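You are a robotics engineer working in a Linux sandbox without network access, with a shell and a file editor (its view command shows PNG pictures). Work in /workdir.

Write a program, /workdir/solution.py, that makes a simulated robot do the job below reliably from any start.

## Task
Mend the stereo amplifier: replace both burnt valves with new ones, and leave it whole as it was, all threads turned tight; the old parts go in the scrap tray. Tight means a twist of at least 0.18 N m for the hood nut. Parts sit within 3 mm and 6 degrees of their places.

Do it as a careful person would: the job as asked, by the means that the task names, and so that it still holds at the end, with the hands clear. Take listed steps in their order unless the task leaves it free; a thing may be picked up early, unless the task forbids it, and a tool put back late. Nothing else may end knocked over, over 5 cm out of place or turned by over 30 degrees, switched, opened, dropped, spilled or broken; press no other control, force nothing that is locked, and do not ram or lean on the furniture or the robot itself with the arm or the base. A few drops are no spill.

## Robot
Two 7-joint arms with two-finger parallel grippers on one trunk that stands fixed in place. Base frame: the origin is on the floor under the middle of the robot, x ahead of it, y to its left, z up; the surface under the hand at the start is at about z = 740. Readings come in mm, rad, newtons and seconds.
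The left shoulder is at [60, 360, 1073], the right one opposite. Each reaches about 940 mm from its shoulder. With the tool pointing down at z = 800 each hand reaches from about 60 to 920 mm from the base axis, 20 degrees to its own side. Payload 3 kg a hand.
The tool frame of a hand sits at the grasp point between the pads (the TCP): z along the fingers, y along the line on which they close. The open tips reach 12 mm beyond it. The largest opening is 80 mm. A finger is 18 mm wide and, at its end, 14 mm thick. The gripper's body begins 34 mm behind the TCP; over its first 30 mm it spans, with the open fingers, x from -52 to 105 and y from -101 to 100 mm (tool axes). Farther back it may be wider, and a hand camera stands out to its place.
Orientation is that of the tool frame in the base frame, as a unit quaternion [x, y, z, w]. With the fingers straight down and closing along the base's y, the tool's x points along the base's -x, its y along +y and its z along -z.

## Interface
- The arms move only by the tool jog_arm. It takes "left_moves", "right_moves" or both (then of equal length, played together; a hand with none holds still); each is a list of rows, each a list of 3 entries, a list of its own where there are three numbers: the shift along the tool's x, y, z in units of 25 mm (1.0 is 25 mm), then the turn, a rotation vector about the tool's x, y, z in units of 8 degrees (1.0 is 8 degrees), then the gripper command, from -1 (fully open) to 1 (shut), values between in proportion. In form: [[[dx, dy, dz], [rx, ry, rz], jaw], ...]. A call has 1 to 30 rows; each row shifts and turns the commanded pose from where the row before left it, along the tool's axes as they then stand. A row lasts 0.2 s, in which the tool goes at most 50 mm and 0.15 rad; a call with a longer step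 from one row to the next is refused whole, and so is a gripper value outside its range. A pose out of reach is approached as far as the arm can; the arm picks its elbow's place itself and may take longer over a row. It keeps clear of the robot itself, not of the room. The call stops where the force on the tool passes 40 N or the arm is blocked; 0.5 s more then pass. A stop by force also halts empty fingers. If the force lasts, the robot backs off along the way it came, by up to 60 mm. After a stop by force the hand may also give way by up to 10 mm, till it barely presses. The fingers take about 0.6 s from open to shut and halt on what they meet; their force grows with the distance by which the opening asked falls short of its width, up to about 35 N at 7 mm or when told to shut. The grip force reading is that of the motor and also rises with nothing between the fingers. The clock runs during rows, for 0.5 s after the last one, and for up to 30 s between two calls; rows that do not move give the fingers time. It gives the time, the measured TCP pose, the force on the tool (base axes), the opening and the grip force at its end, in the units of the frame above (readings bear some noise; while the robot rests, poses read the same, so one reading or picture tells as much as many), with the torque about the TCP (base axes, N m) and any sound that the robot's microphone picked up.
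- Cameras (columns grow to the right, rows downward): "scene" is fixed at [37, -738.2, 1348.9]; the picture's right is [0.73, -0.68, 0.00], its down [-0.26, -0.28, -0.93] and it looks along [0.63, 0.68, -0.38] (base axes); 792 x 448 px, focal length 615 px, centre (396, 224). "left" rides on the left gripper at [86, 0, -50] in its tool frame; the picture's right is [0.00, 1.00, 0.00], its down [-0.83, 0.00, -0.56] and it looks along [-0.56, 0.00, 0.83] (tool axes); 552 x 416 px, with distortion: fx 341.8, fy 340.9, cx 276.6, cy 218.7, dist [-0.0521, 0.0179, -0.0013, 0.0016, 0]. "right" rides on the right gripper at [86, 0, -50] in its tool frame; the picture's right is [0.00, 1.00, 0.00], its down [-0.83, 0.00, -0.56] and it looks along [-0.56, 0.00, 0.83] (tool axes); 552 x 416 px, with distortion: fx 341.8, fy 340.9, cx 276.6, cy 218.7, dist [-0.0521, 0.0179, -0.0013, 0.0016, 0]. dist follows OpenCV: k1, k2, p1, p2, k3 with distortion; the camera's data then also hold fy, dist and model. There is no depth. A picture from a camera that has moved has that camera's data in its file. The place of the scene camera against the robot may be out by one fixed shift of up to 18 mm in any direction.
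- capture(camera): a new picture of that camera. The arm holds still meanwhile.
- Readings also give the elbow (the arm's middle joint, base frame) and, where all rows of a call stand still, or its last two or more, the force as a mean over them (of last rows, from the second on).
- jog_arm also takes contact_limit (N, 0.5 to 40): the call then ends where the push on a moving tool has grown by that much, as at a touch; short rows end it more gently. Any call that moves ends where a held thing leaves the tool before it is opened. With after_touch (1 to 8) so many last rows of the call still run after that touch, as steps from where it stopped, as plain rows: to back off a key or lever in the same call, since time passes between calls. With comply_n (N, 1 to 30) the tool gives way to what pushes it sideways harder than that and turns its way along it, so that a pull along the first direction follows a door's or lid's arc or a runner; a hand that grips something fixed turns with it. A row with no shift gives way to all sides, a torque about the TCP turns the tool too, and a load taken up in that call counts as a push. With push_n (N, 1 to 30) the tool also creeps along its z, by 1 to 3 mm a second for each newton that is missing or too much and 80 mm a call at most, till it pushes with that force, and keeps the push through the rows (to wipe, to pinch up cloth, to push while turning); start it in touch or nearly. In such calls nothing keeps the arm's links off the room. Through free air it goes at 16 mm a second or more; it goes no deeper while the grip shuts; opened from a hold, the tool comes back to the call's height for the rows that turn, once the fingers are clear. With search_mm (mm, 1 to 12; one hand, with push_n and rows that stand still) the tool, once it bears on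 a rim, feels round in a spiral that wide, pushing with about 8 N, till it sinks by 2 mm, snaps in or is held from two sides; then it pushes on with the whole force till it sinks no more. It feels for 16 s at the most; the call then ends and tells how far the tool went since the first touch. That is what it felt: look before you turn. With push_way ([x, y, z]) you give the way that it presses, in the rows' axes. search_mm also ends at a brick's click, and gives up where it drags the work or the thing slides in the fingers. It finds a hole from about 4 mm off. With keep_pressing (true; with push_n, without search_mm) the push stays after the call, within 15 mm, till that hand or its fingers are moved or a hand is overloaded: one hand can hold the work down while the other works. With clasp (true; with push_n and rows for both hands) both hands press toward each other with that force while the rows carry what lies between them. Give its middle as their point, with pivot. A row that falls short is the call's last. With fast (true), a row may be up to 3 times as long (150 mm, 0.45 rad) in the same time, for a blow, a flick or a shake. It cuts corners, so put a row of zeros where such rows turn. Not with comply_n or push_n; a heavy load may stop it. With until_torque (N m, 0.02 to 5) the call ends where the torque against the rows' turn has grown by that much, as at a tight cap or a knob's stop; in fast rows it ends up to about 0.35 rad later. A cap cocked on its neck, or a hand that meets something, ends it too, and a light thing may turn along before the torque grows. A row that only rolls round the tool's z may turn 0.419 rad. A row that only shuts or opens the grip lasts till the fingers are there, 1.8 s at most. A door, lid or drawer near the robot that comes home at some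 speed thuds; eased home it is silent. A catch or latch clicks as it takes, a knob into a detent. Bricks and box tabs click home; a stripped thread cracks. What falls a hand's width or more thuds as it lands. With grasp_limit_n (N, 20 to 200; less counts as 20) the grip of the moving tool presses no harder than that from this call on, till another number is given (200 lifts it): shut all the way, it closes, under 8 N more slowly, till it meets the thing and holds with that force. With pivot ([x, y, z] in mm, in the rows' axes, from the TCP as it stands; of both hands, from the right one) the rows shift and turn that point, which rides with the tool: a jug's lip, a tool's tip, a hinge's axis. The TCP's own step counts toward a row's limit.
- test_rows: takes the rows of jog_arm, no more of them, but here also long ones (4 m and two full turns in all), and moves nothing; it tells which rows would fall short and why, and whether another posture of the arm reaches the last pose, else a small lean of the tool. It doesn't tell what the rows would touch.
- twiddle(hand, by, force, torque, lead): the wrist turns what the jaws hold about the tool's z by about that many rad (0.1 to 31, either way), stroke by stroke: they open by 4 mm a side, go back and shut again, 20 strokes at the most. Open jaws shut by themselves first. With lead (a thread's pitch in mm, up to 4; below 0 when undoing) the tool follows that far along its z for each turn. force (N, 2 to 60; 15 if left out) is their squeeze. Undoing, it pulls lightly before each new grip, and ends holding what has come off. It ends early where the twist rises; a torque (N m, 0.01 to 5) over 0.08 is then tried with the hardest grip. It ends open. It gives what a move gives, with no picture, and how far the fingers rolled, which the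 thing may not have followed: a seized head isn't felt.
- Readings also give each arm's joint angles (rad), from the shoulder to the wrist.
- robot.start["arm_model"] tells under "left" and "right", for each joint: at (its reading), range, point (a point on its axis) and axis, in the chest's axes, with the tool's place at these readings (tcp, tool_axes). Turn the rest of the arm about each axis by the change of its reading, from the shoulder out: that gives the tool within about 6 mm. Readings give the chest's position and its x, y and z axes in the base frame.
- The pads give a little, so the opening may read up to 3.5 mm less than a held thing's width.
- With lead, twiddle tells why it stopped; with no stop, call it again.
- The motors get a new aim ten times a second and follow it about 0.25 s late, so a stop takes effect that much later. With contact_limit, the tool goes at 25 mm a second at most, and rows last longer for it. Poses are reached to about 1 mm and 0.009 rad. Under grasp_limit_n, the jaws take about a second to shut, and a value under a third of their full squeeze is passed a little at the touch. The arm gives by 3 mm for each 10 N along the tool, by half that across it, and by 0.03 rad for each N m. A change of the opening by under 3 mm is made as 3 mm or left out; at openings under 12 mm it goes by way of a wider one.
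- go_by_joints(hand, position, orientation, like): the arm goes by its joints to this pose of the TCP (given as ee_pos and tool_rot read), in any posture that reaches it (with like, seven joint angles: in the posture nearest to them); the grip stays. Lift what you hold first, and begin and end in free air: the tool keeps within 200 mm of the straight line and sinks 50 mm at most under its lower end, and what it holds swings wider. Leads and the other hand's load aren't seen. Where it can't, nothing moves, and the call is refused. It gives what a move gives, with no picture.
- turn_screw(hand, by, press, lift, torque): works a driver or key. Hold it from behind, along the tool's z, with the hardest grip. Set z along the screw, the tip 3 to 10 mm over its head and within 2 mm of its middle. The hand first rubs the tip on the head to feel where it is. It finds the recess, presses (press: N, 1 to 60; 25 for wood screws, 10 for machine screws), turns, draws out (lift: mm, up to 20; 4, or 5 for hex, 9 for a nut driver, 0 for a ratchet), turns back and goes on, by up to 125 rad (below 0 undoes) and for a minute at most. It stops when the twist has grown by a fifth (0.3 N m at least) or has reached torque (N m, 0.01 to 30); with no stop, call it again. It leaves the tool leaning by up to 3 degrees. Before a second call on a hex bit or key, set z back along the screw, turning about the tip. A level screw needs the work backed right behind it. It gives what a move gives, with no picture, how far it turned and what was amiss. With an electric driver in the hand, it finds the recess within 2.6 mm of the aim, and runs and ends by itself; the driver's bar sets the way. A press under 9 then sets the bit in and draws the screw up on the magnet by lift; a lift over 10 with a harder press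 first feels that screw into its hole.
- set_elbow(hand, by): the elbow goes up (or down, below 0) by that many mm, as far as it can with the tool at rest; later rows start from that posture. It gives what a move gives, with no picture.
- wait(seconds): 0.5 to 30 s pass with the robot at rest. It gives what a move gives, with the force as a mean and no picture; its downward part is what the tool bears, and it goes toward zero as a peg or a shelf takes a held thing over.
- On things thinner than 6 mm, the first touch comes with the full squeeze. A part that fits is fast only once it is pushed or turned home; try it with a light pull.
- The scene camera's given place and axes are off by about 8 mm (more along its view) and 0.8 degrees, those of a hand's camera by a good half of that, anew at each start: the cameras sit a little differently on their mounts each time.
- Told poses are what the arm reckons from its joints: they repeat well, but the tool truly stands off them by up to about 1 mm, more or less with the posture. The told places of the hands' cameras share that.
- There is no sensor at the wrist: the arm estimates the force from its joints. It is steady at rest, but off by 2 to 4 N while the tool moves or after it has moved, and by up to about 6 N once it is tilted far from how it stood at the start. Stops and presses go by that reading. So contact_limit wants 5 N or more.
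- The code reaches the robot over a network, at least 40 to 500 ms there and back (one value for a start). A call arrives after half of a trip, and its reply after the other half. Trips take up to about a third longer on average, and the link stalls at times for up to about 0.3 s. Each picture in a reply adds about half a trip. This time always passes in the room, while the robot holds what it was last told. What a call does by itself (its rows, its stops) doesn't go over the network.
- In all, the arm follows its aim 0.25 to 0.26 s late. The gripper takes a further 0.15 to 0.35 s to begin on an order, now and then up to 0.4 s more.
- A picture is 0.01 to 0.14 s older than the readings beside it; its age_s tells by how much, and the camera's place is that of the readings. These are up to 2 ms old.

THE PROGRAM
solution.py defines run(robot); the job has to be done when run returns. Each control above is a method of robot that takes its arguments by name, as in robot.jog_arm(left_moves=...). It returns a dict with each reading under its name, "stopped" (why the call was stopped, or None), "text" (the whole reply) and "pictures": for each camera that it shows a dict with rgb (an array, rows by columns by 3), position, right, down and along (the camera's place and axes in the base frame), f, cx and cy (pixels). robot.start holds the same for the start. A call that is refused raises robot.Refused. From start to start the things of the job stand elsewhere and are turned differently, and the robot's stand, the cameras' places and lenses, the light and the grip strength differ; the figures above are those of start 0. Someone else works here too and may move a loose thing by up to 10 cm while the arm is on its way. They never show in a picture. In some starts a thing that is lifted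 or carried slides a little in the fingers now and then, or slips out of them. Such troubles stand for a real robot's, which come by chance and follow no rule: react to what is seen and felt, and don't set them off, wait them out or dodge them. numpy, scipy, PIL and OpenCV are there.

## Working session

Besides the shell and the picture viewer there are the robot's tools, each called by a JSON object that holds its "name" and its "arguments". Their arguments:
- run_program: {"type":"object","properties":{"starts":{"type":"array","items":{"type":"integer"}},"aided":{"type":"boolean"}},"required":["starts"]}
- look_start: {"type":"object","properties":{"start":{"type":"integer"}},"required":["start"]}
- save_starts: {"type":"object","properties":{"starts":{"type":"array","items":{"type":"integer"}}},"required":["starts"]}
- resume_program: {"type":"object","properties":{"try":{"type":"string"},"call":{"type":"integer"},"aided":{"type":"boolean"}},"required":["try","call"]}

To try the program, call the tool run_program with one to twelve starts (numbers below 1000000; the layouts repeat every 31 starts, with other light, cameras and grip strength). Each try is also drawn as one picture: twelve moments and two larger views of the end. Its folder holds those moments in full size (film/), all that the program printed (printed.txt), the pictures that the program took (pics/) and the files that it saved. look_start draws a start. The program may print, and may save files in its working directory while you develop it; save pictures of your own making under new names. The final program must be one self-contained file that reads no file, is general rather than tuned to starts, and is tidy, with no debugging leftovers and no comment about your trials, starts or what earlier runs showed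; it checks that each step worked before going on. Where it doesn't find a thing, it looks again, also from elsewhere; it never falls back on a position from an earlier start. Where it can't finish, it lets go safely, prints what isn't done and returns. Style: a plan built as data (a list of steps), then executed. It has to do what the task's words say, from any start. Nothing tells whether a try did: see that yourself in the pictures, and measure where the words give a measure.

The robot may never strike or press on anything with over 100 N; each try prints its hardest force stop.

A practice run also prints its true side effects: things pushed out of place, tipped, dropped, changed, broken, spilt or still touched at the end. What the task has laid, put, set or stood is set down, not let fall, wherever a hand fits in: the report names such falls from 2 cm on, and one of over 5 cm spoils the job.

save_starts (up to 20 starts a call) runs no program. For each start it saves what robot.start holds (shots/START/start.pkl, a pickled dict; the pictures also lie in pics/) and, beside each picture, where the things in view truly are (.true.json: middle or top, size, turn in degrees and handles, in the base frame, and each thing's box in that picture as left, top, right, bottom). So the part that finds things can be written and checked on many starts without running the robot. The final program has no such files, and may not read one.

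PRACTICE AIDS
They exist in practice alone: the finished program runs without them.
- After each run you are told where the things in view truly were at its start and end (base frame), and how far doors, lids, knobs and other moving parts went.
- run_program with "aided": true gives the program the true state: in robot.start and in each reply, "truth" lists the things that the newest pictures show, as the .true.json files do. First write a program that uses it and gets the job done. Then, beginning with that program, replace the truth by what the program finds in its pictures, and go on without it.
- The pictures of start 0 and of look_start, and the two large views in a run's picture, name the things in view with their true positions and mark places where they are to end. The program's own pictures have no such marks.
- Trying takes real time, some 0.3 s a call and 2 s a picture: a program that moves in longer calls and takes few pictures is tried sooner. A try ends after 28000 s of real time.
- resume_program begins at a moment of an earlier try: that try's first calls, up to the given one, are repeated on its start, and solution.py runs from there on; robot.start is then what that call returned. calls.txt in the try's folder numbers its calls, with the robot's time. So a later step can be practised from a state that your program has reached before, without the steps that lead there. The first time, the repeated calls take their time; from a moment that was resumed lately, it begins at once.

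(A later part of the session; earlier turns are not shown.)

```bash
cd /workdir && ls && wc -l parts/*.py && cat dev/mk.sh && cat dev/wrap.py
```

```text
dev
parts
parts_020
parts_029
parts_034
pics
runs
shots
solution.py
start0
v
  149 parts/10_geom.py
  139 parts/20_shapes.py
   76 parts/25_kinds.py
  235 parts/30_vision.py
  135 parts/40_hand.py
  264 parts/45_plan.py
  285 parts/50_job.py
  421 parts/60_steps.py
 1704 total
#!/bin/sh
cd /workdir
if [ "$1" = final ]; then cat parts/*.py > solution.py; else cat parts/*.py dev/wrap.py > solution.py; fi
if [ -f "$1" ]; then python -c "import pickle;print('_RESUME =',pickle.load(open('$1','rb')))" >> solution.py; fi
if [ -n "$2" ]; then cat "$2" >> solution.py; fi
python -c "exec(open('solution.py').read().replace(\"open('log.txt', 'w')\",'None'))" && wc -l solution.py


# ================================================================ development logging
import builtins, pickle, time, traceback, sys as _sys
_LOG = open('log.txt', 'w')
_S = dict(t=0, n=0, truth=[], call=0, t0=time.time(), cpu=time.process_time())
np.set_printoptions(precision=1, suppress=True, linewidth=200)
def log(*a): builtins.print('%6.1f' % _S['t'], *a, file=_LOG, flush=True)
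def print(*a):
    if a != _S.get('said'): builtins.print('[%.0f]' % _S['t'], str(a[0])[:130])
    _S['said'] = a; log('PRINT', *a)
_CHAOS = {}
def _chaos(k):
    if _S.get('fuse') is None or 'push_n' in k: return
    name = 'left' if 'left_moves' in k else 'right'; hand = _S['job'].hands[name == 'right']; rows = k[name + '_moves']
    if not hand.load: _S['fuse'] = None; return
    n = _S['fuse']; _S['fuse'] -= len(rows)
    if n >= len(rows): return
    _S['fuse'] = None; rows = [list(r) for r in rows[:n + 3]]
    for r in rows[n:]: r[2] = float(1 - min(hand.width + 12, 80) / 40)
    k[name + '_moves'] = rows + [[[0, 0, 0], [0, 0, 0], rows[-1][2]]] * min(3, 30 - len(rows)); k.pop('contact_limit', None)
    return True
def _light(job, r, x, h, t, w):
    key = (_S.get('step'), t.kind.name); rng = _S.setdefault('rng', np.random.default_rng(int(abs(job.amp.pose.p[:2]).sum() * 100)))
    _S['fuse'] = None
    if key not in _S and rng.random() < _CHAOS.get(_S.get('step'), _CHAOS.get(t.kind.name, 0)): _S[key] = 1; _S['fuse'] = int(rng.integers(0, 20)); log('  FUSE', _S['fuse'])
class Proxy:
    def __init__(s, r): s.r, s.start, s.Refused = r, r.start, r.Refused
    def __getattr__(s, name):
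        def call(**k):
            drop = _chaos(k) if name == 'jog_arm' else None
            try: r = getattr(s.r, name)(**k)
            except s.Refused as e: log('   REFUSED', name, e); raise
            if drop: r['stopped'] = 'CHAOS: the held thing left the tool'
            _S['call'] += 1; _S['t'] = r.get('time_s', _S['t'])
            if r.get('truth'): _S['truth'] = r['truth']
            if name == 'capture': _S['pic'] = r['pictures'][k['camera']]
            o = {a: (len(b) if a.endswith('moves') else b) for a, b in k.items() if a != 'push_way'}
            if name == 'test_rows':
                if 'every row is in reach' not in r['text']: log('   test_rows', r['text'][:300].replace('\n', ' '))
            elif name != 'capture':
                h = k.get('hand') or ('left' if 'left_moves' in k else 'right')
                if r.get('stopped') or r.get('heard') or name != 'jog_arm' or len(o) > 1 or np.linalg.norm(r[h + '_ft_force']) > 8:
                    log('   #%d' % _S['call'], name, o, np.array(r[h + '_ee_pos']), 'F', np.array(r[h + '_ft_force']), 'w', r[h + '_width'], 'q', np.array(r[h + '_joint angles']), '|', r.get('stopped'), '|', r.get('heard', ''), r.get('fingers rolled', ''))
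            return r
        return call
_NAMES = {'amplifier': 'stereo amplifier', 'nut': 'hood nut', 'hood': 'valve hood', 'tray': 'scrap tray', 'holder': 'valve holder', 'bench': 'kit board'}
_MID = {'amplifier': (28, 0, 69), 'hood': (0, 0, -10.5), 'tray': (0, 0, 17.5), 'holder': (0, 0, 10), 'bench': (0, 0, -4)}
def _desc(t):
    if t.pose is None: return t.kind.name + ' none'
    p = t.pose(_MID.get(t.kind.name, (0, 0, 0))); tilt = np.degrees(np.arccos(np.clip(t.pose.axis[2], -1, 1)))
    s = f'{t.kind.name} {p} tilt {tilt:.1f} ' + (f'dir {np.degrees(np.arctan2(t.pose.axis[1], t.pose.axis[0])):.0f}' if t.kind.turned else f'yaw {t.pose.yaw:.1f}')
    c = [a for a in _S['truth'] if a['name'] == _NAMES.get(t.kind.name, t.kind.name) and 'centre' in a]
    if c:
        a = min(c, key=lambda a: np.linalg.norm(p - a['centre'])); s += f" ERR {p - a['centre']} (true tilt {a.get('tilt')} yaw {a.get('yaw')})"
    return s
def _draw(v, things, name):
    im = np.clip(np.exp(v.image) - 20, 0, 255)[..., ::-1].astype(np.uint8); S = 2
    im = cv2.resize(im, None, fx=S, fy=S, interpolation=cv2.INTER_CUBIC)
    for P, _ in [outline(t, v, things) for t in things] + ([outline(Thing(v.fingers, v.tool), v, None)] if v.fingers else []):
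        for p in v.project(P)[0]: cv2.circle(im, tuple(np.round(((p + .5) * S - .5) * 8).astype(int)), 8, (255, 255, 0), -1, cv2.LINE_AA, 3)
    cv2.imwrite(name, im, [cv2.IMWRITE_JPEG_QUALITY, 88])
def _state(job): return [(t.kind.name, t.known, None if t.pose is None else (t.pose.p, t.pose.R)) for t in job.things]
_look = Hand.look
def look(self):
    v = _look(self); _S['n'] += 1; v.n = _S['n']; job = _S['job']
    pic = dict(_S['pic']); pic['rgb'] = cv2.imencode('.png', pic['rgb'])[1]
    pickle.dump(dict(pic=pic, mount=(self.mount.p, self.mount.R), width=self.width, bias=self.bias, truth=_S['truth'], state=_state(job), hand=self.name,
                     load=self.load and job.things.index(self.load), fitted={k: job.things.index(t) for k, t in job.fitted.items()}), open('v%03d.pkl' % v.n, 'wb'))
    log('  look', v.n, self.name, '#%d' % _S['call'], self.pose.p, 'axis', np.round(self.pose.axis * 100).astype(int), 'w', self.width, 'q', self.joints)
    return v
Hand.look = look
_fit, _rate = fit, rate
def fit(*a, **k):
    r = _fit(*a, **k); _S['fit'] = ' '.join('%.2f/%d' % x for x in r)
    if _sys._getframe(1).f_code.co_name == 'calibrate': log('    fit', _S['fit'])
    return r
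def _wrap(cls, name, before=None, after=None):
    f = getattr(cls, name)
    def g(self, *a, **k):
        x = before(self, *a, **k) if before else None
        r = f(self, *a, **k)
        if after: after(self, r, x, *a, **k)
        return r
    setattr(cls, name, g)
def _settled(job, r, was, thing, pose, views, *a, **k):
    c = _rate(thing.kind, r[1].p[None], r[1].R[None], views, 1.5)
    log('    settle %.2f' % r[0], _S['fit'], 'c %.2f' % c[1][0], _desc(Thing(thing.kind, r[1])))
def _shown(job, r, was, thing, views, *a, **k):
    log('   %s' % ('seen' if r else 'NOT SEEN'), _desc(thing), 'moved %.1f mm %.1f deg' % thing.off(was) if was and thing.pose else '')
    for v in views:
        if hasattr(v, 'n'): _draw(v, [t for t in job.things if t.known or t is thing and t.pose], 'a%03d.jpg' % v.n)
_wrap(Workshop, 'settle', None, _settled)
for _n in ('track', 'spot'): _wrap(Workshop, _n, lambda j, t, *a, **k: t.pose, _shown)
_wrap(Workshop, 'sight', None, lambda j, r, x, t, *a: log('   sight %.2f' % r[0], _desc(Thing(t.kind, r[1]))))
_wrap(Workshop, 'find', lambda j, t: log(' FIND', _desc(t)), lambda j, r, x, t: _shown(j, True, None, t, r))
_wrap(Job, 'review', lambda j, p: log(' review', p))
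def _cal(job, r, was, hand):
    if not was: log('  calibrated', hand.name, hand.calibrated, hand.mount.p, np.degrees(Rotation.from_matrix(hand.mount.R).as_rotvec()), 'bias', hand.bias, _desc(job.amp))
_wrap(Workshop, 'calibrate', lambda j, h: h.calibrated, _cal)
_wrap(Workshop, 'change_posture', lambda j, h, g, t: log('  POSTURE', h.name, h.aim.p, g.p, h.joints))
_wrap(Job, 'find_bench', None, lambda j, *a: log('  ', _desc(j.bench), '|', _desc(j.amp)))
def _lean(g): return np.degrees(np.arctan2(g.tool.axis[0], -g.tool.axis[2]))
_wrap(Job, 'approach', lambda j, h, t, pick: log(' approach', h.name, _desc(t), 'lean %.0f cost %.1f' % (_lean(pick.grasp), pick.cost), pick.grasp.tool.p), lambda j, r, *a: log('  approach ->', r))
_wrap(Job, 'lift', None, lambda j, r, x, h, t, w: log('  lifted, width', h.width))
_wrap(Job, 'lift', None, _light)
_wrap(Job, 'hover', lambda j, h, place, *a, **k: log(' hover', h.name, place.goal.p, 'cost %.1f' % place.cost), lambda j, r, x, h, place, *a, **k: log('  hover ->', r.p - place.tool.p, '%.1f deg' % apart(r, place.tool)[1]))
_wrap(Job, 'release', lambda j, h: log('  release', _desc(h.load) if h.load else None, 'w', h.width))
_wrap(Job, 'check_seat', None, lambda j, r, x, h, t, n: log('  seated', n, '%.1f mm %.1f deg' % t.off(j.seat(n))))
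_wrap(Job, 'move_over', lambda j, t, p: log(' move_over', t.kind.name, p and round(p.cost, 1)))
_wrap(Hand, 'grip', None, lambda h, r, x, o: o == 0 and log('  shut on', h.width))
_wrap(Job, '__init__', None, lambda j, *a: _S.update(job=j))
_way = Workshop.way
def way(self, hand, goal, things):
    r = _way(self, hand, goal, things)
    if r is None:
        start = hand.aim; q, ok, _ = hand.chain.solve([start, goal])
        load = hand.load and Thing(hand.load.kind, hand.hold.tool.inverse())
        log('  NO WAY', hand.name, start.p, start.axis, goal.p, goal.axis, 'joints', hand.joints, 'model', q[0], q[1], ok, hand.ease([start, goal], things),
            {t.kind.name: clearance([start, goal], [t], hand.width, load, 20.0) for t in things if clearance([start, goal], [t], hand.width, load, 20.0).min() < 15})
    return r
Workshop.way = way
def _P(a): return None if a is None else (a.p.tolist(), a.R.tolist())
def _U(a): return None if a is None else Pose(*a)
def _save(job, step):
    ix = job.things.index
    pickle.dump(dict(step=step, n=_S['n'], call=_S['call'], things=[(t.known, _P(t.pose)) for t in job.things], fitted={k: ix(t) for k, t in job.fitted.items()},
                     start={k: _S['start'][k] for k in ('arm_model', 'chest position', 'chest axes')},
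                     hands=[dict(mount=_P(h.mount), bias=h.bias.tolist(), offset=h.offset.tolist(), aim=_P(h.aim), opening=float(h.opening), parked=h.parked, calibrated=h.calibrated,
                                 load=h.load and ix(h.load), hold=h.hold and (_P(h.hold.tool), h.hold.width)) for h in job.hands]), open('state%03d.pkl' % _S['call'], 'wb'))
_attempt, _run = attempt, run
def attempt(job, what, *a):
    names = [s[0] for s in PLAN]
    if what in names:
        if _RESUME and names.index(what) < _RESUME['step']: return True
        if names.index(what) > 3: _save(job, names.index(what))
    _S['step'] = what; log('STEP', what, '#%d' % _S['call']); return _attempt(job, what, *a)
def _restore(job, *a):
    R = _RESUME
    for t, (known, pose) in zip(job.things, R['things']): t.known, t.pose = known, _U(pose)
    job.fitted = {k: job.things[i] for k, i in R['fitted'].items()}
    for h, d in zip(job.hands, R['hands']):
        h.mount, h.bias, h.aim, h.opening, h.parked, h.calibrated = _U(d['mount']), np.array(d['bias']), _U(d['aim']), d['opening'], d['parked'], d['calibrated']
        h.load = d['load'] and job.things[d['load']]; h.hold = d['hold'] and Grasp(_U(d['hold'][0]), d['hold'][1], 0)
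        h.offset = np.array(d.get('offset', (0., 0, 0))); h.note(_S['start'])
    _S.update(n=R['n'], call=R['call'])
def run(robot):
    px = Proxy(robot); px.start = _S['start'] = dict(robot.start)
    _S['truth'] = robot.start.get('truth') or []
    if _RESUME:
        px.start.update(_RESUME['start'])
        blank = dict(position=(0, 0, 0), right=X, down=Y, along=Z, f=300, cx=20, cy=20, rgb=np.zeros((40, 40, 3)))
        px.start['pictures'] = dict(left=blank, right=blank, scene=blank)
        _wrap(Job, '__init__', None, _restore)
    else: pickle.dump(px.start, open('start.pkl', 'wb'))
    try: _run(px)
    except Exception: log(traceback.format_exc()); builtins.print(traceback.format_exc()[-600:])
    builtins.print('robot %.0f s, real %.0f s, cpu %.0f s, %d calls, %d looks' % (_S['t'], time.time() - _S['t0'], time.process_time() - _S['cpu'], _S['call'], _S['n']))
_RESUME = None
import resource as _res
_run2 = run
def run(robot):
    _run2(robot); log('maxrss', _res.getrusage(0).ru_maxrss // 1024)
```

```bash
cd /workdir && cat parts/50_job.py
```

```text
# ---------------------------------------------------------------- the workshop: what is where, and how to get there

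SEATS = {"hood nut": Pose((0, 0, 133)), "hood": Pose((0, 0, 125)),                   # in the amplifier's frame
         "left socket": Pose((0, 42, 86)), "right socket": Pose((0, -42, 86))}
LEG = 9                                      # rows of a journey after which the elbow is checked
RESTING = vec(5, 5, 1.2, 2, 2, 7)            # how far a resting thing may be from where it was seen: mm, degrees
SEATED = vec(0.6, 0.6, 1, 0, 0, 2)
STEADY = vec(2, 2, 0.7, 0, 0, 0.7)
IN_HAND = vec(4, 0.3, 4, 0.7, 8, 0.7)        # in the tool's frame
ANY_WAY = np.array([turn(Z, a) @ turn(Y, tilt) for tilt, step in ((0, 360), (30, 45), (60, 20), (91, 12), (112, 20))
                    for a in range(0, 360, step)])
UPRIGHT = np.array([turn(Z, a) for a in range(-90, 90, 6)])
# How a kind is sought: its attitudes, how high its first colour patch rests, the shake (mm, degrees) for hone,
# the share of its edges that must show where it is expected, and the merit from which a search is beyond doubt.
Habit = namedtuple("Habit", "attitudes height jitter edges plain")
HABITS = {NEW: Habit(ANY_WAY, 14, vec(3, 3, 3, 7, 7, 7), 0.55, 0.82),
          BURNT: Habit(ANY_WAY, 14, vec(3, 3, 3, 7, 7, 7), 0.5, 0.85),
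          NUT: Habit(np.array([ANY_WAY[0], turn(X, 180), *ANY_WAY[27:57:2]]), 10, vec(3, 3, 2, 6, 6, 6), 0.5, 0.78),
          HOOD: Habit(UPRIGHT, 21, vec(4, 4, 1, 1, 1, 3), 0.55, 0.85),
          TRAY: Habit(UPRIGHT, 25, vec(5, 5, 0, 0, 0, 3), 0.5, 0.8),
          HOLDER: Habit(UPRIGHT, 20, vec(4, 4, 0, 0, 0, 3), 0.5, 0.8),
          AMP: Habit(UPRIGHT, 48, vec(8, 8, 0, 0, 0, 3), 0.38, 0.65)}


class Workshop:
    def __init__(self, robot):
        self.robot, self.hands = robot, [Hand(robot, name) for name in ("left", "right")]
        self.amp, self.bench, self.tray, self.holder = (Thing(kind) for kind in (AMP, BENCH, TRAY, HOLDER))
        self.nut, self.hood = Thing(NUT), Thing(HOOD)
        self.burnt = {socket: Thing(BURNT) for socket in ("left socket", "right socket")}
        self.new = [Thing(NEW), Thing(NEW)]
        self.fitted = {"hood nut": self.nut, "hood": self.hood, **self.burnt}       # what sits in which seat
        self.things = [self.amp, self.bench, self.tray, self.holder, *self.fitted.values(), *self.new]

    def seat(self, name):
        return self.amp.pose @ SEATS[name]

    def unseat(self, thing):
        self.fitted = {name: part for name, part in self.fitted.items() if part is not thing}

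    def parts(self, thing):
        return list(self.fitted.values()) if thing is self.amp else []

    def other(self, hand):
        return self.hands[hand is self.hands[0]]

    def around(self, *without):
        """The things whose places are known, but for those in a hand; the large ones count even while in doubt."""
        without += tuple(hand.load for hand in self.hands)
        return [t for t in self.things if t not in without and (t.known or t.pose and t in (self.amp, self.tray))]

    def grounds(self, thing):
        """What the thing might rest on."""
        larger = (self.amp, self.tray, self.holder, self.hood) if thing.kind.turned else ()
        return [self.bench] + [t for t in self.around() if t in larger and t.pose.axis[2] > 0.99]

    def obstacles(self, hand, *without):
        room = [Thing(kind, self.bench.pose) for kind in (SIDE_WALL, BACK) if self.bench.known]
        return self.around(*without) + room + [Thing(IDLE_ARM, self.other(hand).berth)]

    # ------------------------------------------------------------ moving through the free air

    def hazard(self, points):
        """How bad it would be to lose a load at these points: at the table's edge, or among the transformers."""
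        inland = self.bench.pose.inverse()(points)[..., 0] - BENCH.low[0]
        x, y, _ = np.moveaxis(self.amp.pose.inverse()(points), -1, 0)
        return (np.maximum(125 - inland, 0) / 22) ** 2 + (abs(y) < 150) * np.clip(x / 5, 0, 10)

    def way(self, hand, goal, things):
        """A clear way for the hand to the goal; or None."""
        start = hand.aim
        load = hand.load and Thing(hand.load.kind, hand.hold.tool.inverse())
        ends = clearance([start, goal], things, hand.width, load, 20.0)

        def checked(stops, margin):
            poses = hand.route(stops, things)
            if poses:
                from_ends = np.linalg.norm(np.array([a.p for a in poses])[:, None] - [start.p, goal.p], axis=2)
                need = np.minimum((ends + 0.15 * from_ends).min(1) - 2, margin)
                if (clearance(poses, things, hand.width, load, 20.0) > need).all() and hand.reaches(poses):
                    return poses
            return None

        for stops in detours(start, goal, 0.3 * hand.chain.shoulder):
            poses = checked(stops, 18)
            if poses:
                return load and checked(lowered(hand, [start] + poses, load, things, self.hazard), 7) or poses
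        return None

    def travel(self, hand, goal):
        """Takes the hand to the goal, with the other one out of the way."""
        if goal is not hand.berth:
            self.park(self.other(hand))
        things = self.obstacles(hand)
        poses = self.way(hand, goal, things)
        if not poses:
            self.change_posture(hand, goal, things)
            poses = self.way(hand, goal, things)
        if not poses:
            raise Trouble(f"there is no clear way for the {hand.name} hand")
        for n in range(0, len(poses), LEG):
            stopped = hand.follow(poses[n:n + LEG])
            if stopped:
                raise Trouble(f"the {hand.name} hand did not get to its goal: {stopped}")
            hand.lift_elbow()

    def change_posture(self, hand, goal, things):
        """High above the bench, goes by the joints into the posture that suits the goal."""
        def aloft(pose):
            inward = unit((hand.berth.p - pose.p) * (1, 1, 0) + 1e-6)
            return Pose(pose.p + 60 * inward + (MAT_HEIGHT + 300 - pose.p[2]) * Z, pose.R)
        poses = self.way(hand, aloft(hand.aim), things) or self.way(hand, hand.aim.shifted(80 * Z), things)
        q, reached, _ = hand.chain.solve([aloft(goal)])
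        if poses and reached[0] and not hand.follow(poses):
            hand.note(self.robot.go_by_joints(hand=hand.name, position=list(aloft(goal).p), like=list(q[0]),
                                              orientation=list(Rotation.from_matrix(goal.R).as_quat())))
            hand.aim = hand.pose

    def park(self, hand):
        if not hand.parked:
            self.travel(hand, hand.berth)
            hand.parked = True

    def back_off(self, hand, way, by=STAND_OFF):
        stopped = hand.move(hand.aim.shifted(by * way), 10)
        if stopped:
            raise Trouble(f"the {hand.name} hand did not come free: {stopped}")

    # ------------------------------------------------------------ looking

    def views_of(self, hand, point, distance, count):
        """Up to that many pictures of a point, from sides as unlike as the arm allows."""
        pitches, things = (-15, 0, 15, 30), self.obstacles(hand)
        attitudes = [turn(Z, yaw) @ DOWN @ turn(Y, pitch) for pitch in pitches for yaw in range(0, 360, 20)]
        poses = [Pose(point - R @ CAMERA(distance * unit(vec(0, -0.12, 1))), R) for R in attitudes]
        costs = hand.ease(poses, things) + np.repeat((0.6, 0, 0.4, 1), 18)
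        costs += np.where(clearance(poses, things, hand.width, most=25.0) > 22, 0, np.inf)
        views, eyes = [], placed(CAMERA.p[None], poses)[:, 0]
        while len(views) < count and costs.min() < 12:
            best = np.argmin(costs + vec(*(apart(hand.aim, a)[1] for a in poses)) / 150)
            costs[best] = np.inf
            try:
                self.travel(hand, poses[best])
            except Trouble:
                costs += 3
                continue
            views.append(hand.look())
            costs += 4 * np.maximum(1 - np.linalg.norm(eyes - eyes[best], axis=1) / (0.8 * distance), 0)
        return views

    def nearest_hands(self, point):
        """The hands by their fitness to look at a point: the near one, and rather the one that is already out."""
        return sorted(self.hands, key=lambda hand: np.linalg.norm(hand.chain.shoulder - point)
                      + 60 * hand.parked - 1000 * bool(hand.load))

    def views_over(self, point):
        for hand in self.nearest_hands(point):
            self.calibrate(hand)
            views = self.views_of(hand, point, 320, 2)
            if views:
                return views
        return []

    def settle(self, thing, pose, views, spread, frame=None):
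        """Fits the thing to the pictures from that pose on; gives the share of its edges that show, and its pose."""
        parts = self.parts(thing)
        others = [t for t in self.things if t.known and t is not thing and t not in parts]

        def fitted(start, frame, spread, reach):
            group = [Thing(t.kind, start @ thing.pose.inverse() @ t.pose) for t in parts] + [Thing(thing.kind, start)]
            (share, count), = fit(views, [(group, frame or Pose(start.p), spread)], others, reach)
            return share * count / (count + 3), group[-1]

        share, trial = fitted(pose, frame, np.minimum(spread, 3), 5)
        if thing.kind.turned and not frame and thing not in self.fitted.values():
            for rest in at_rest(trial, self.grounds(thing), np.mean([view.camera.p for view in views], 0)):
                resting = fitted(rest, None, vec(2, 2, 0.7, 0, 0, 3), 4)
                if resting[0] > share - 0.12:
                    share, trial = resting
        return share, swung(pose, trial.pose.p, trial.pose.axis) if thing.kind.turned else trial.pose

    def colouring(self, thing, pose, views):
        return rate(thing.kind, pose.p[None], pose.R[None], views, 1.5)[1][0]

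    def track(self, thing, views, spread, frame=None):
        """Follows a thing that should be within about the spread of where it was; tells whether it is."""
        score, pose = self.settle(thing, thing.pose, views, spread * (0.4 if frame else 1), frame)
        best, axes = score + 0.05, frame.R if frame else np.eye(3)
        if spread.max() > 3:
            guesses = hone(thing.kind, views, thing.pose.p[None], thing.pose.R[None], spread, axes, 2)
            if thing is self.nut and not frame:                # only from close by does it show which side is up
                guesses += [a @ Pose(R=turn(X, 180)) for a in (thing.pose, *guesses)]
            for guess in guesses:
                other = self.settle(thing, guess, views, spread, frame)
                shift, twist = thing.off(other[1])
                merit = other[0] - 0.012 * shift - 0.003 * min(twist, 180 - twist)
                if merit > best:
                    best, (score, pose) = merit, other
        seen = score > HABITS[thing.kind].edges
        if seen:
            self.shift(thing, pose)
        return seen

    def shift(self, thing, pose):
        """Notes a new pose for a thing; the amplifier takes its parts along."""
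        for part in self.parts(thing):
            part.pose = pose @ thing.pose.inverse() @ part.pose
        thing.pose = pose

    def sight(self, thing, views, middle, radius):
        """The likeliest pose of the thing within the radius, after its merit: how well the pictures bear it out."""
        habit, others = HABITS[thing.kind], self.around(thing, *self.parts(thing))
        alike = [t for t in others if {t.kind, thing.kind} <= {NEW, BURNT}]
        spots = tops(area(-radius, radius, -radius, radius, 0, 6) + middle, self.grounds(thing)) + habit.height * Z
        best = 0, None
        for guess in search(thing.kind, views, spots[gap(spots, alike, 12.0) > 10], habit.attitudes, habit.jitter, 4):
            if thing.pose and not thing.kind.turned and apart(guess, thing.pose)[1] > 90:
                guess = guess @ Pose(R=turn(Z, 180))
            merit, pose = self.settle(thing, guess, views, habit.jitter + vec(0, 0, 1, 0, 0, 0))
            merit += 0.25 * self.colouring(thing, pose, views) - 0.2 * (not borne(Thing(thing.kind, pose), others))
            if merit > best[0] and all(t.off(pose)[0] > 20 for t in alike):
                best = merit, pose
        return best

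    def spot(self, thing, views, middle, radius):
        """Seeks the thing in the pictures, anywhere within the radius; tells whether it plainly shows."""
        merit, pose = self.sight(thing, views, middle, radius)
        thing.known = merit > HABITS[thing.kind].plain
        thing.glimpse = max(thing.glimpse, (merit, pose), key=lambda sight: sight[0])
        if thing.known:
            self.shift(thing, pose)
        return thing.known

    def find(self, thing):
        """Looks for a thing where it was last seen, then all over the bench; gives the pictures that show it."""
        if thing in self.fitted.values():
            thing.known = True
            views = self.find(self.amp)
            if self.track(thing, views, SEATED):
                return views
            self.unseat(thing)
        habit, last = HABITS[thing.kind], (thing.pose or thing.glimpse[1] or self.bench.pose).p
        points = [self.bench.pose((x, y, 20)) for x in (-70, 140) for y in (-350, -175, 0, 175, 350)]
        best, found, point, checks = habit.plain - 0.15, None, vec(*last[:2], MAT_HEIGHT + 20), 3
        while best < habit.plain and points:
            views = self.views_over(point)
            merit, pose = self.sight(thing, views, point, 170) if views else (0, None)
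            if merit > best:
                best, found = merit, (pose, views)
            if merit == best and checks and np.linalg.norm((pose.p - point)[:2]) > 50:
                point, checks = pose.p, checks - 1             # a doubtful sight, off to one side: look straight at it
            else:
                point = points.pop(np.linalg.norm(points - last, axis=1).argmin())
        if not found:
            raise Trouble(f"the {thing.kind.name} is nowhere to be seen")
        self.shift(thing, found[0])
        thing.known = True
        return found[1]

    def calibrate(self, hand):
        """Learns, from pictures of the amplifier, how the hand's camera sits and how far its arm's readings are out."""
        if hand.calibrated:
            return
        hand.grip(50)
        views, before = self.views_of(hand, self.amp.pose((0, 0, 90)), 240, 3), self.amp.pose
        if not views:
            return
        mount = seat(views)
        for view in views:
            view.mount = view.mount @ mount
        self.shift(self.amp, hone(AMP, views, before.p[None], before.R[None], HABITS[AMP].jitter)[0])
        group = [self.amp, *self.fitted.values()]
        for reach in (8, 4):
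            (edges, _), (fingers, _) = fit(views, [(group, self.amp.pose, vec(10, 10, 5, 0, 0, 4))],
                                           self.around(*group), reach, vec(2, 2, 2, 0.6, 0.6, 0.6), 0.5)
        if min(edges, fingers) < 0.65:
            self.shift(self.amp, before)
            raise Trouble(f"the {hand.name} camera does not show the amplifier where it should be")
        if self.other(hand).calibrated:
            hand.bias = before.p - self.amp.pose.p
            hand.correct(hand.bias)
            self.shift(self.amp, self.amp.pose.shifted(hand.bias))
        hand.mount, hand.calibrated = views[0].mount, True
```

```bash
cd /workdir && cat parts/60_steps.py
```

```text
# ---------------------------------------------------------------- handling things

# Degrees from upright at which a kind may be let go on the mat, the best first; it then settles by itself.
TILTS = {NEW: (92, 70, 50), BURNT: (92, 70, 50), NUT: (0, 15, 30, 90, 105, 180), HOOD: (0,)}


class Job(Workshop):
    first_views = ()                         # the pictures from which the bench is placed

    def plan(self, thing, goals, rank, limit=25, hands=None, without=()):
        """The cheapest way for either hand to bring the thing to a goal; or None."""
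        plans = [plan_move(hand, thing, goals, grasps(thing.kind, rank), self.obstacles(hand, thing, *without), limit)
                 for hand in hands or self.hands]
        return min(filter(None, plans), key=lambda plan: plan.cost + 0.7 * plan.hand.parked, default=None)

    def free_places(self, thing, tilt, *without):
        shoulders = [hand.chain.shoulder for hand in self.hands]
        return free_places(thing, self.bench, self.around(thing, *without), shoulders, tilt)

    def able_hands(self, thing, *without):
        """The hands that could get some grip on the thing, if those others were not there."""
        return [hand for hand in self.hands if self.plan(thing, [(thing.pose, 0)], MAKESHIFT, 25, [hand], without)]

    def plan_relay(self, thing, goals, *without):
        """A move to a place on the mat from which the thing can be taken on to a goal; or None."""
        hands = self.able_hands(thing, *without)
        places = self.free_places(thing, TILTS[thing.kind][0], *without) if hands else []
        for rank in (USUAL, FIRM):
            plans = []
            for hand in hands:
                near = [(a, cost) for a, cost in places if np.linalg.norm((a.p - hand.chain.shoulder)[:2]) < 790]
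                halts = [halt for h in self.hands
                         for halt in plan_halts(h, thing.kind, near, goals, rank, self.obstacles(h, thing, *without))]
                plans.append(self.plan(thing, halts, MAKESHIFT, 25, [hand], without))
            if any(plans):
                return min(filter(None, plans), key=lambda plan: plan.cost)
        return None

    def plan_shift(self, thing):
        """A move to any other place on the mat; or None."""
        hands = self.able_hands(thing)
        for tilt in TILTS[thing.kind] if hands else ():
            elsewhere = [(a, cost) for a, cost in self.free_places(thing, tilt) if thing.off(a)[0] > 100]
            plan = self.plan(thing, elsewhere, MAKESHIFT, 25, hands)
            if plan:
                return plan
        return None

    def approach(self, hand, thing, pick):
        """Looks at the thing from close by and sets the fingers round it; False if it has moved too far for that."""
        self.calibrate(hand)
        grasp, things = pick.goal.inverse() @ pick.tool, self.obstacles(hand, thing)
        width, was = pick.grasp.width, thing.pose
        self.travel(hand, pick.tool @ Pose(-STAND_OFF * Z))
        hand.grip(width + 22)
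        view, fitted = hand.look(), thing in self.fitted.values()
        if fitted:
            self.track(self.amp, [view], STEADY)
        if not self.track(thing, [view], SEATED if fitted else RESTING):
            thing.known = False
            return False
        tool = thing.pose @ grasp
        room = {play: clearance([tool, tool @ Pose(-15 * Z)], things, width + play).min() for play in (22, 14, 9, 5)}
        if thing.off(was)[0] > 8 or thing.off(was)[1] > 8 or room[5] < -0.7:
            return False
        hand.opening = width + next((play for play in room if room[play] > min(3, room[5] - 0.5)), 5)
        hand.follow([tool @ Pose(-STAND_OFF * Z)] * 3)
        hand.move(tool, 6, contact_limit=8)
        if apart(hand.pose, tool)[0] > 4:
            hand.snags.append(tool)
            self.back_off(hand, -hand.aim.axis)
            raise Trouble(f"the hand met something on its way to the {thing.kind.name}")
        return True

    def lift(self, hand, thing, width):
        """Shuts the fingers on the thing and lifts it."""
        hand.grip(0)
        if not width - 4.5 < hand.width < width + 5:
            hand.grip(width + 10)
            self.back_off(hand, -hand.aim.axis)
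            raise Trouble(f"the fingers did not close on the {thing.kind.name}")
        held = hand.pose.inverse() @ thing.pose
        held = swung(held, held.p * (1, 0, 1), unit(held.axis * (1, 0, 1)))
        hand.load, hand.hold = thing, Grasp(held.inverse(), hand.width, 0)
        self.unseat(thing)
        self.back_off(hand, Z, LIFT)

    def take(self, thing, plan):
        """Picks the thing up as planned; False if it turns out to lie otherwise."""
        if self.approach(plan.hand, thing, plan.pick):
            self.lift(plan.hand, thing, plan.pick.grasp.width)
        return plan.hand.load is thing

    def move_over(self, thing, plan):
        """Moves the thing to another place on the mat, if there is a plan for that; tells whether there is."""
        if plan and self.take(thing, plan):
            self.lay_down(plan.hand, plan.place)
        return bool(plan)

    def nudge(self, thing):
        """Pushes a loose thing toward open ground, if there is a way to; tells whether there is."""
        strokes = [plan_nudge(hand, thing, self.bench, self.obstacles(hand, thing)) for hand in self.hands]
        if thing in self.fitted.values() or not any(strokes):
            return False
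        _, hand, start, end = min(filter(None, strokes), key=lambda stroke: stroke.cost)
        self.calibrate(hand)
        self.travel(hand, start @ Pose(-STAND_OFF * Z))
        hand.grip(0)
        if hand.move(start, 6, contact_limit=8) or hand.move(end, 5, contact_limit=8):
            hand.snags.append(start)
        thing.known = False
        self.back_off(hand, unit(start.p - end.p), 4)
        self.back_off(hand, -hand.aim.axis)
        hand.grip(40)
        return True

    def loose_parts(self):
        return [t for t in (self.nut, self.hood, *self.new) if t.known and t not in self.fitted.values()]

    def rearrange(self, thing, goals):
        """Makes one move toward a better grip on the thing: of itself, or of a part that is in the way."""
        others = [t for t in self.loose_parts() if t is not thing]
        return (self.move_over(thing, self.plan_relay(thing, goals))
                or any(self.plan_relay(thing, goals, t) and self.move_over(t, self.plan_shift(t)) for t in others)
                or self.move_over(thing, self.plan_shift(thing))
                or any(self.able_hands(thing, t) and self.move_over(t, self.plan_shift(t)) for t in others)
                or self.nudge(thing))

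    def fetch(self, thing, goals, rank=FIRM):
        """Gets the thing into a hand, in a grip that suits one of the goals; gives the hand and that stance."""
        for _ in range(8):
            if not thing.known:
                self.find(thing)
            plan = self.plan(thing, goals(), rank, 6 if thing.kind is NEW else 25)
            if plan and self.take(thing, plan):
                return plan.hand, plan.place
            if not (plan or self.rearrange(thing, goals())):
                break
        thing.known = thing in self.fitted.values()
        raise Trouble(f"no grip on the {thing.kind.name} was found")

    def hover(self, hand, place, height, base=None):
        """Holds the load over its goal and looks at both; gives the tool's pose that puts it there."""
        thing, goal = hand.load, place.goal
        self.travel(hand, place.tool.shifted(height * Z))
        view = hand.look()
        if self.track(thing, [view], IN_HAND * (0.25 if thing is self.nut else 1, 1, 1, 1, 1, 1), hand.pose):
            hand.hold = hand.hold._replace(tool=thing.pose.inverse() @ hand.pose)
        elif base is self.amp:
            raise Trouble(f"the {thing.kind.name} is not clearly seen in the hand")
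        if base:
            was = base.pose
            if not self.track(base, [view], STEADY):
                base.known = False
                raise Trouble(f"the {base.kind.name} is not where it was")
            goal = base.pose @ was.inverse() @ goal
        tool = (swung(thing.pose, goal.p, goal.axis) if thing.kind.turned else goal) @ hand.hold.tool
        if apart(tool, place.tool)[1] > 20 or clearance([tool], self.obstacles(hand), hand.width)[0] < -2:
            raise Trouble(f"the {thing.kind.name} has slid too far in the fingers")
        hand.move(tool.shifted(height * Z), 10)
        return tool

    def release(self, hand):
        """Opens the fingers as far as there is room, and draws them back."""
        width, things = hand.width, self.obstacles(hand)
        hand.let_go(width + next((play for play in (16, 10) if clearance([hand.aim], things, width + play)[0] > 2), 6))
        self.back_off(hand, -hand.aim.axis)

    def lay_down(self, hand, place, base=None):
        """Lowers the load till it touches, and lets go."""
        thing = hand.load
        tool = self.hover(hand, place, LIFT, base)
        hand.move(tool.shifted(30 * Z), 10)
        for _ in range(2):                     # the force reading is noisy, so an early touch is felt for twice
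            hand.move(tool.shifted(-5 * Z), 3, contact_limit=5)
            if hand.pose.p[2] < tool.p[2] + 12:
                break
        else:
            self.back_off(hand, Z)
            self.review(place.goal.p)
            raise Trouble(f"something is in the way of the {thing.kind.name}")
        hand.move(hand.pose.shifted(0.5 * Z), 3)
        self.release(hand)
        thing.known = False
        if not base:
            view = hand.look()
            thing.known = self.track(thing, [view], RESTING) or self.spot(thing, [view], thing.pose.p, 70)

    def review(self, point):
        """Looks over a part of the mat and notes where the loose things there are now."""
        views = self.views_over(point)
        for thing in (self.tray, self.holder, self.hood, self.nut, *self.new, *self.burnt.values()):
            loose = thing not in self.fitted.values() and all(hand.load is not thing for hand in self.hands)
            if loose and views and (not thing.known or np.linalg.norm(thing.pose.p - point) < 130):
                if not (thing.known and self.track(thing, views, STEADY)):
                    self.spot(thing, views, point, 190)

    def set_aside(self, hand):
        """Puts down what the hand holds: a burnt valve in the tray, anything else on the mat."""
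        thing = hand.load
        if thing.kind is BURNT:
            if not self.tray.known:
                self.find(self.tray)
            for place in stances(hand, BURNT, tray_places(self.tray, self.around()), [hand.hold], self.obstacles(hand)):
                return self.lay_down(hand, place, self.tray)
        for tilt in TILTS[thing.kind]:
            for place in stances(hand, thing.kind, self.free_places(thing, tilt), [hand.hold], self.obstacles(hand)):
                return self.lay_down(hand, place)
        raise Trouble(f"there is no place to put the {thing.kind.name}")

    def free_hands(self):
        for hand in self.hands:
            hand.aim = hand.pose
            if hand.load:
                hand.move(hand.aim.shifted(15 * Z), 8)
                self.set_aside(hand)
            elif hand.width < 20:
                hand.grip(40)

    def over(self, thing, base):
        return gap(vec(*thing.pose.p[:2], base.pose.p[2] + 1)[None], [base])[0] < 0

    def tidy_up(self):
        """Frees the hands, finds what has gone astray, and takes fallen parts off the amplifier and out of the tray."""
        self.free_hands()
        for thing in self.things:
            if thing.pose and not thing.known and thing is not self.holder:
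                self.find(thing)
        for thing in self.loose_parts():
            if any(self.over(thing, base) for base in (self.amp, self.tray) if base.known):
                self.move_over(thing, self.plan_shift(thing))

    # ------------------------------------------------------------ the steps of the job

    def find_amplifier(self):
        if self.first_views:
            self.withdraw()
            views = [View(self.robot.capture(camera="scene")["pictures"]["scene"])]
            views += self.views_of(self.hands[1], vec(620, -50, MAT_HEIGHT + 48), 420, 1)
        else:
            pictures = self.robot.start["pictures"]
            views = [View(pictures["scene"])] + [View(pictures[h.name], h.mount, h.width) for h in self.hands]
        self.first_views = views
        poses = search(AMP, views, area(200, 1000, -800, 800, MAT_HEIGHT + 48, 12), UPRIGHT, HABITS[AMP].jitter)
        if not poses:
            raise Trouble("the amplifier is nowhere to be seen")
        self.amp.pose, self.amp.known = poses[0], True
        for name, part in self.fitted.items():
            part.pose, part.known = self.seat(name), True
        self.find_bench(views)
        self.calibrate(self.nearest_hands(self.amp.pose((0, 100, 0)))[0])

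    def find_bench(self, views):
        middles = self.amp.pose(area(-100, 130, -260, 260, 0, 10))
        self.bench.pose = hone(BENCH, views, middles, np.tile(self.amp.pose.R, (len(middles), 1, 1)),
                               vec(6, 6, 0, 0, 0, 0.5))[0]
        self.bench.known = True

    def survey(self, side):
        """Looks over one end of the mat for the loose things."""
        point = self.bench.pose((0, 260 * side, 10))
        views = self.views_over(point)
        self.find_bench(self.first_views + views)
        self.first_views += views
        for thing in (self.tray, self.holder, *self.new):
            if not thing.known:
                self.spot(thing, views, point, 190)

    def check_loose_things(self):
        self.first_views = ()
        for thing in (self.tray, *self.new):
            if not thing.known:
                self.find(thing)

    def at_nut(self, low):
        """Sets the fingers round the nut on its post; gives the hand, or None if the nut was not there.

        While the nut is low, they hold it higher up, so as to pass over the valves' tops."""
        plan = self.plan(self.nut, [(self.nut.pose, 0)], USUAL)
        if not plan:
            raise Trouble("the nut is out of reach")
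        if self.approach(plan.hand, self.nut, plan.pick._replace(tool=plan.pick.tool.shifted(2.5 * low * Z))):
            return plan.hand
        self.find(self.nut)
        return None

    def unscrew_nut(self):
        for _ in range(8):
            if self.nut not in self.fitted.values():
                return
            hand = self.at_nut(low=self.nut.off(self.seat("hood nut"))[0] < 2)
            if hand and "come off" in hand.twiddle(self.nut, -31):
                self.nut.pose = Pose(hand.pose((0, 0, 7.5)))
                self.lift(hand, self.nut, 26)
                self.set_aside(hand)
            elif hand:
                self.back_off(hand, Z)
        raise Trouble("the nut does not come off")

    def take_off_hood(self):
        if self.hood in self.fitted.values():
            self.lay_down(*self.fetch(self.hood, lambda: self.free_places(self.hood, 0)))

    def scrap(self, socket):
        valve = self.burnt[socket]
        for _ in range(3):
            if valve not in self.fitted.values():
                self.review(self.tray.pose((0, 0, 20)))
            for thing in (self.tray, valve):
                if not thing.known:
                    self.find(thing)
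            if self.over(valve, self.tray) and valve.pose.p[2] < self.tray.pose.p[2] + 45:
                return
            self.lay_down(*self.fetch(valve, lambda: tray_places(self.tray, self.around(valve))), self.tray)
        raise Trouble("the burnt valve is not in the tray")

    def check_seat(self, hand, thing, name):
        """Looks whether the thing that was just let go sits in its seat."""
        seat_, self.fitted[name] = self.seat(name), thing
        thing.known = self.track(thing, [hand.look()], np.full(6, 2.0))
        if not thing.known or abs(thing.pose.p[2] - seat_.p[2]) > 3 or max(thing.off(seat_) / vec(5, 6)) > 1:
            self.unseat(thing)
            raise Trouble(f"the {thing.kind.name} does not sit in its place")
        thing.pose = seat_

    def plug_in(self, socket):
        spare = [valve for valve in self.new if valve not in self.fitted.values()]
        def goals():
            return [(self.seat(socket), 0)]
        def effort(valve):
            plan = valve.known and (self.plan(valve, goals(), FIRM, 6) or self.plan_relay(valve, goals()))
            return plan.cost if plan else np.inf
        valve = min(spare, key=effort) if len(spare) > 1 else spare[0]
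        hand, place = self.fetch(valve, goals)
        for _ in range(3):
            tool = self.hover(hand, place, 28, self.amp)
            hand.move(tool.shifted(15 * Z), 4, contact_limit=6)
            if hand.press(28, 4):              # the valve is fast only once it has snapped in
                self.release(hand)
                return self.check_seat(hand, valve, socket)
            hand.move(tool.shifted(28 * Z), 6)
            place = place._replace(goal=self.seat(socket), tool=tool)
        hand.snags.append(place.tool)
        raise Trouble("the valve does not go into its socket")

    def lower_on_post(self, thing, name, rest):
        """Brings the thing down over the post till it stands that far above its seat; gives the hand, still shut."""
        hand, place = self.fetch(thing, lambda: [(self.seat(name).shifted(rest * Z), 0)], USUAL)
        for _ in range(3):
            tool = self.hover(hand, place, 24, self.amp)
            hand.move(tool.shifted(-3 * Z), 3, contact_limit=5)
            if hand.pose.p[2] > tool.p[2] + 3:
                hand.press(8, 3)
            if hand.pose.p[2] < tool.p[2] + 3:
                return hand
            hand.move(tool.shifted(24 * Z), 6)
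            place = place._replace(goal=self.seat(name).shifted(rest * Z), tool=tool)
        raise Trouble(f"the {thing.kind.name} does not go over the post")

    def put_on_hood(self):
        hand = self.lower_on_post(self.hood, "hood", 0)
        self.release(hand)
        self.check_seat(hand, self.hood, "hood")

    def screw_on_nut(self):
        for _ in range(6):
            if self.nut in self.fitted.values():
                hand, by = self.at_nut(low=True), 31
            else:
                hand, by = self.lower_on_post(self.nut, "hood nut", 6), 12
                self.fitted["hood nut"] = self.nut
            if hand:
                stopped = hand.twiddle(self.nut, by, torque=0.3)
                self.back_off(hand, Z)
                if "torque asked" in stopped:
                    return self.check_seat(hand, self.nut, "hood nut")
        raise Trouble("the nut does not get tight")

    def withdraw(self):
        for hand in sorted(self.hands, key=lambda hand: hand.parked):
            self.park(hand)


PLAN = [("find the amplifier", Job.find_amplifier),
        ("look over the left end of the mat", Job.survey, 1),
        ("look over the right end of the mat", Job.survey, -1),
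        ("find the scrap tray and the new valves", Job.check_loose_things),
        ("unscrew the hood nut and set it aside", Job.unscrew_nut),
        ("take off the hood and set it aside", Job.take_off_hood),
        ("put the right burnt valve in the scrap tray", Job.scrap, "right socket"),
        ("put the left burnt valve in the scrap tray", Job.scrap, "left socket"),
        ("plug a new valve into the right socket", Job.plug_in, "right socket"),
        ("plug a new valve into the left socket", Job.plug_in, "left socket"),
        ("put the hood back on", Job.put_on_hood),
        ("screw the hood nut on tight", Job.screw_on_nut),
        ("take the hands clear", Job.withdraw)]
ATTEMPTS = 5


def attempt(job, what, *actions):
    """Does the actions, and all of them anew after each mishap; tells whether they got done."""
    for _ in range(ATTEMPTS):
        try:
            for action, *args in actions:
                action(job, *args)
            return True
        except (Trouble, job.robot.Refused) as trouble:
            print(f"While trying to {what}: {trouble}.")
    return False


def run(robot):
    job = Job(robot)
    for n, (what, *action) in enumerate(PLAN):
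        if not attempt(job, what, [Job.tidy_up], action):
            attempt(job, "let go and take the hands clear", [Job.free_hands], [Job.withdraw])
            print("Not done: " + "; ".join(what for what, *_ in PLAN[n:]) + ".")
            return
    print("The amplifier is mended.")
```

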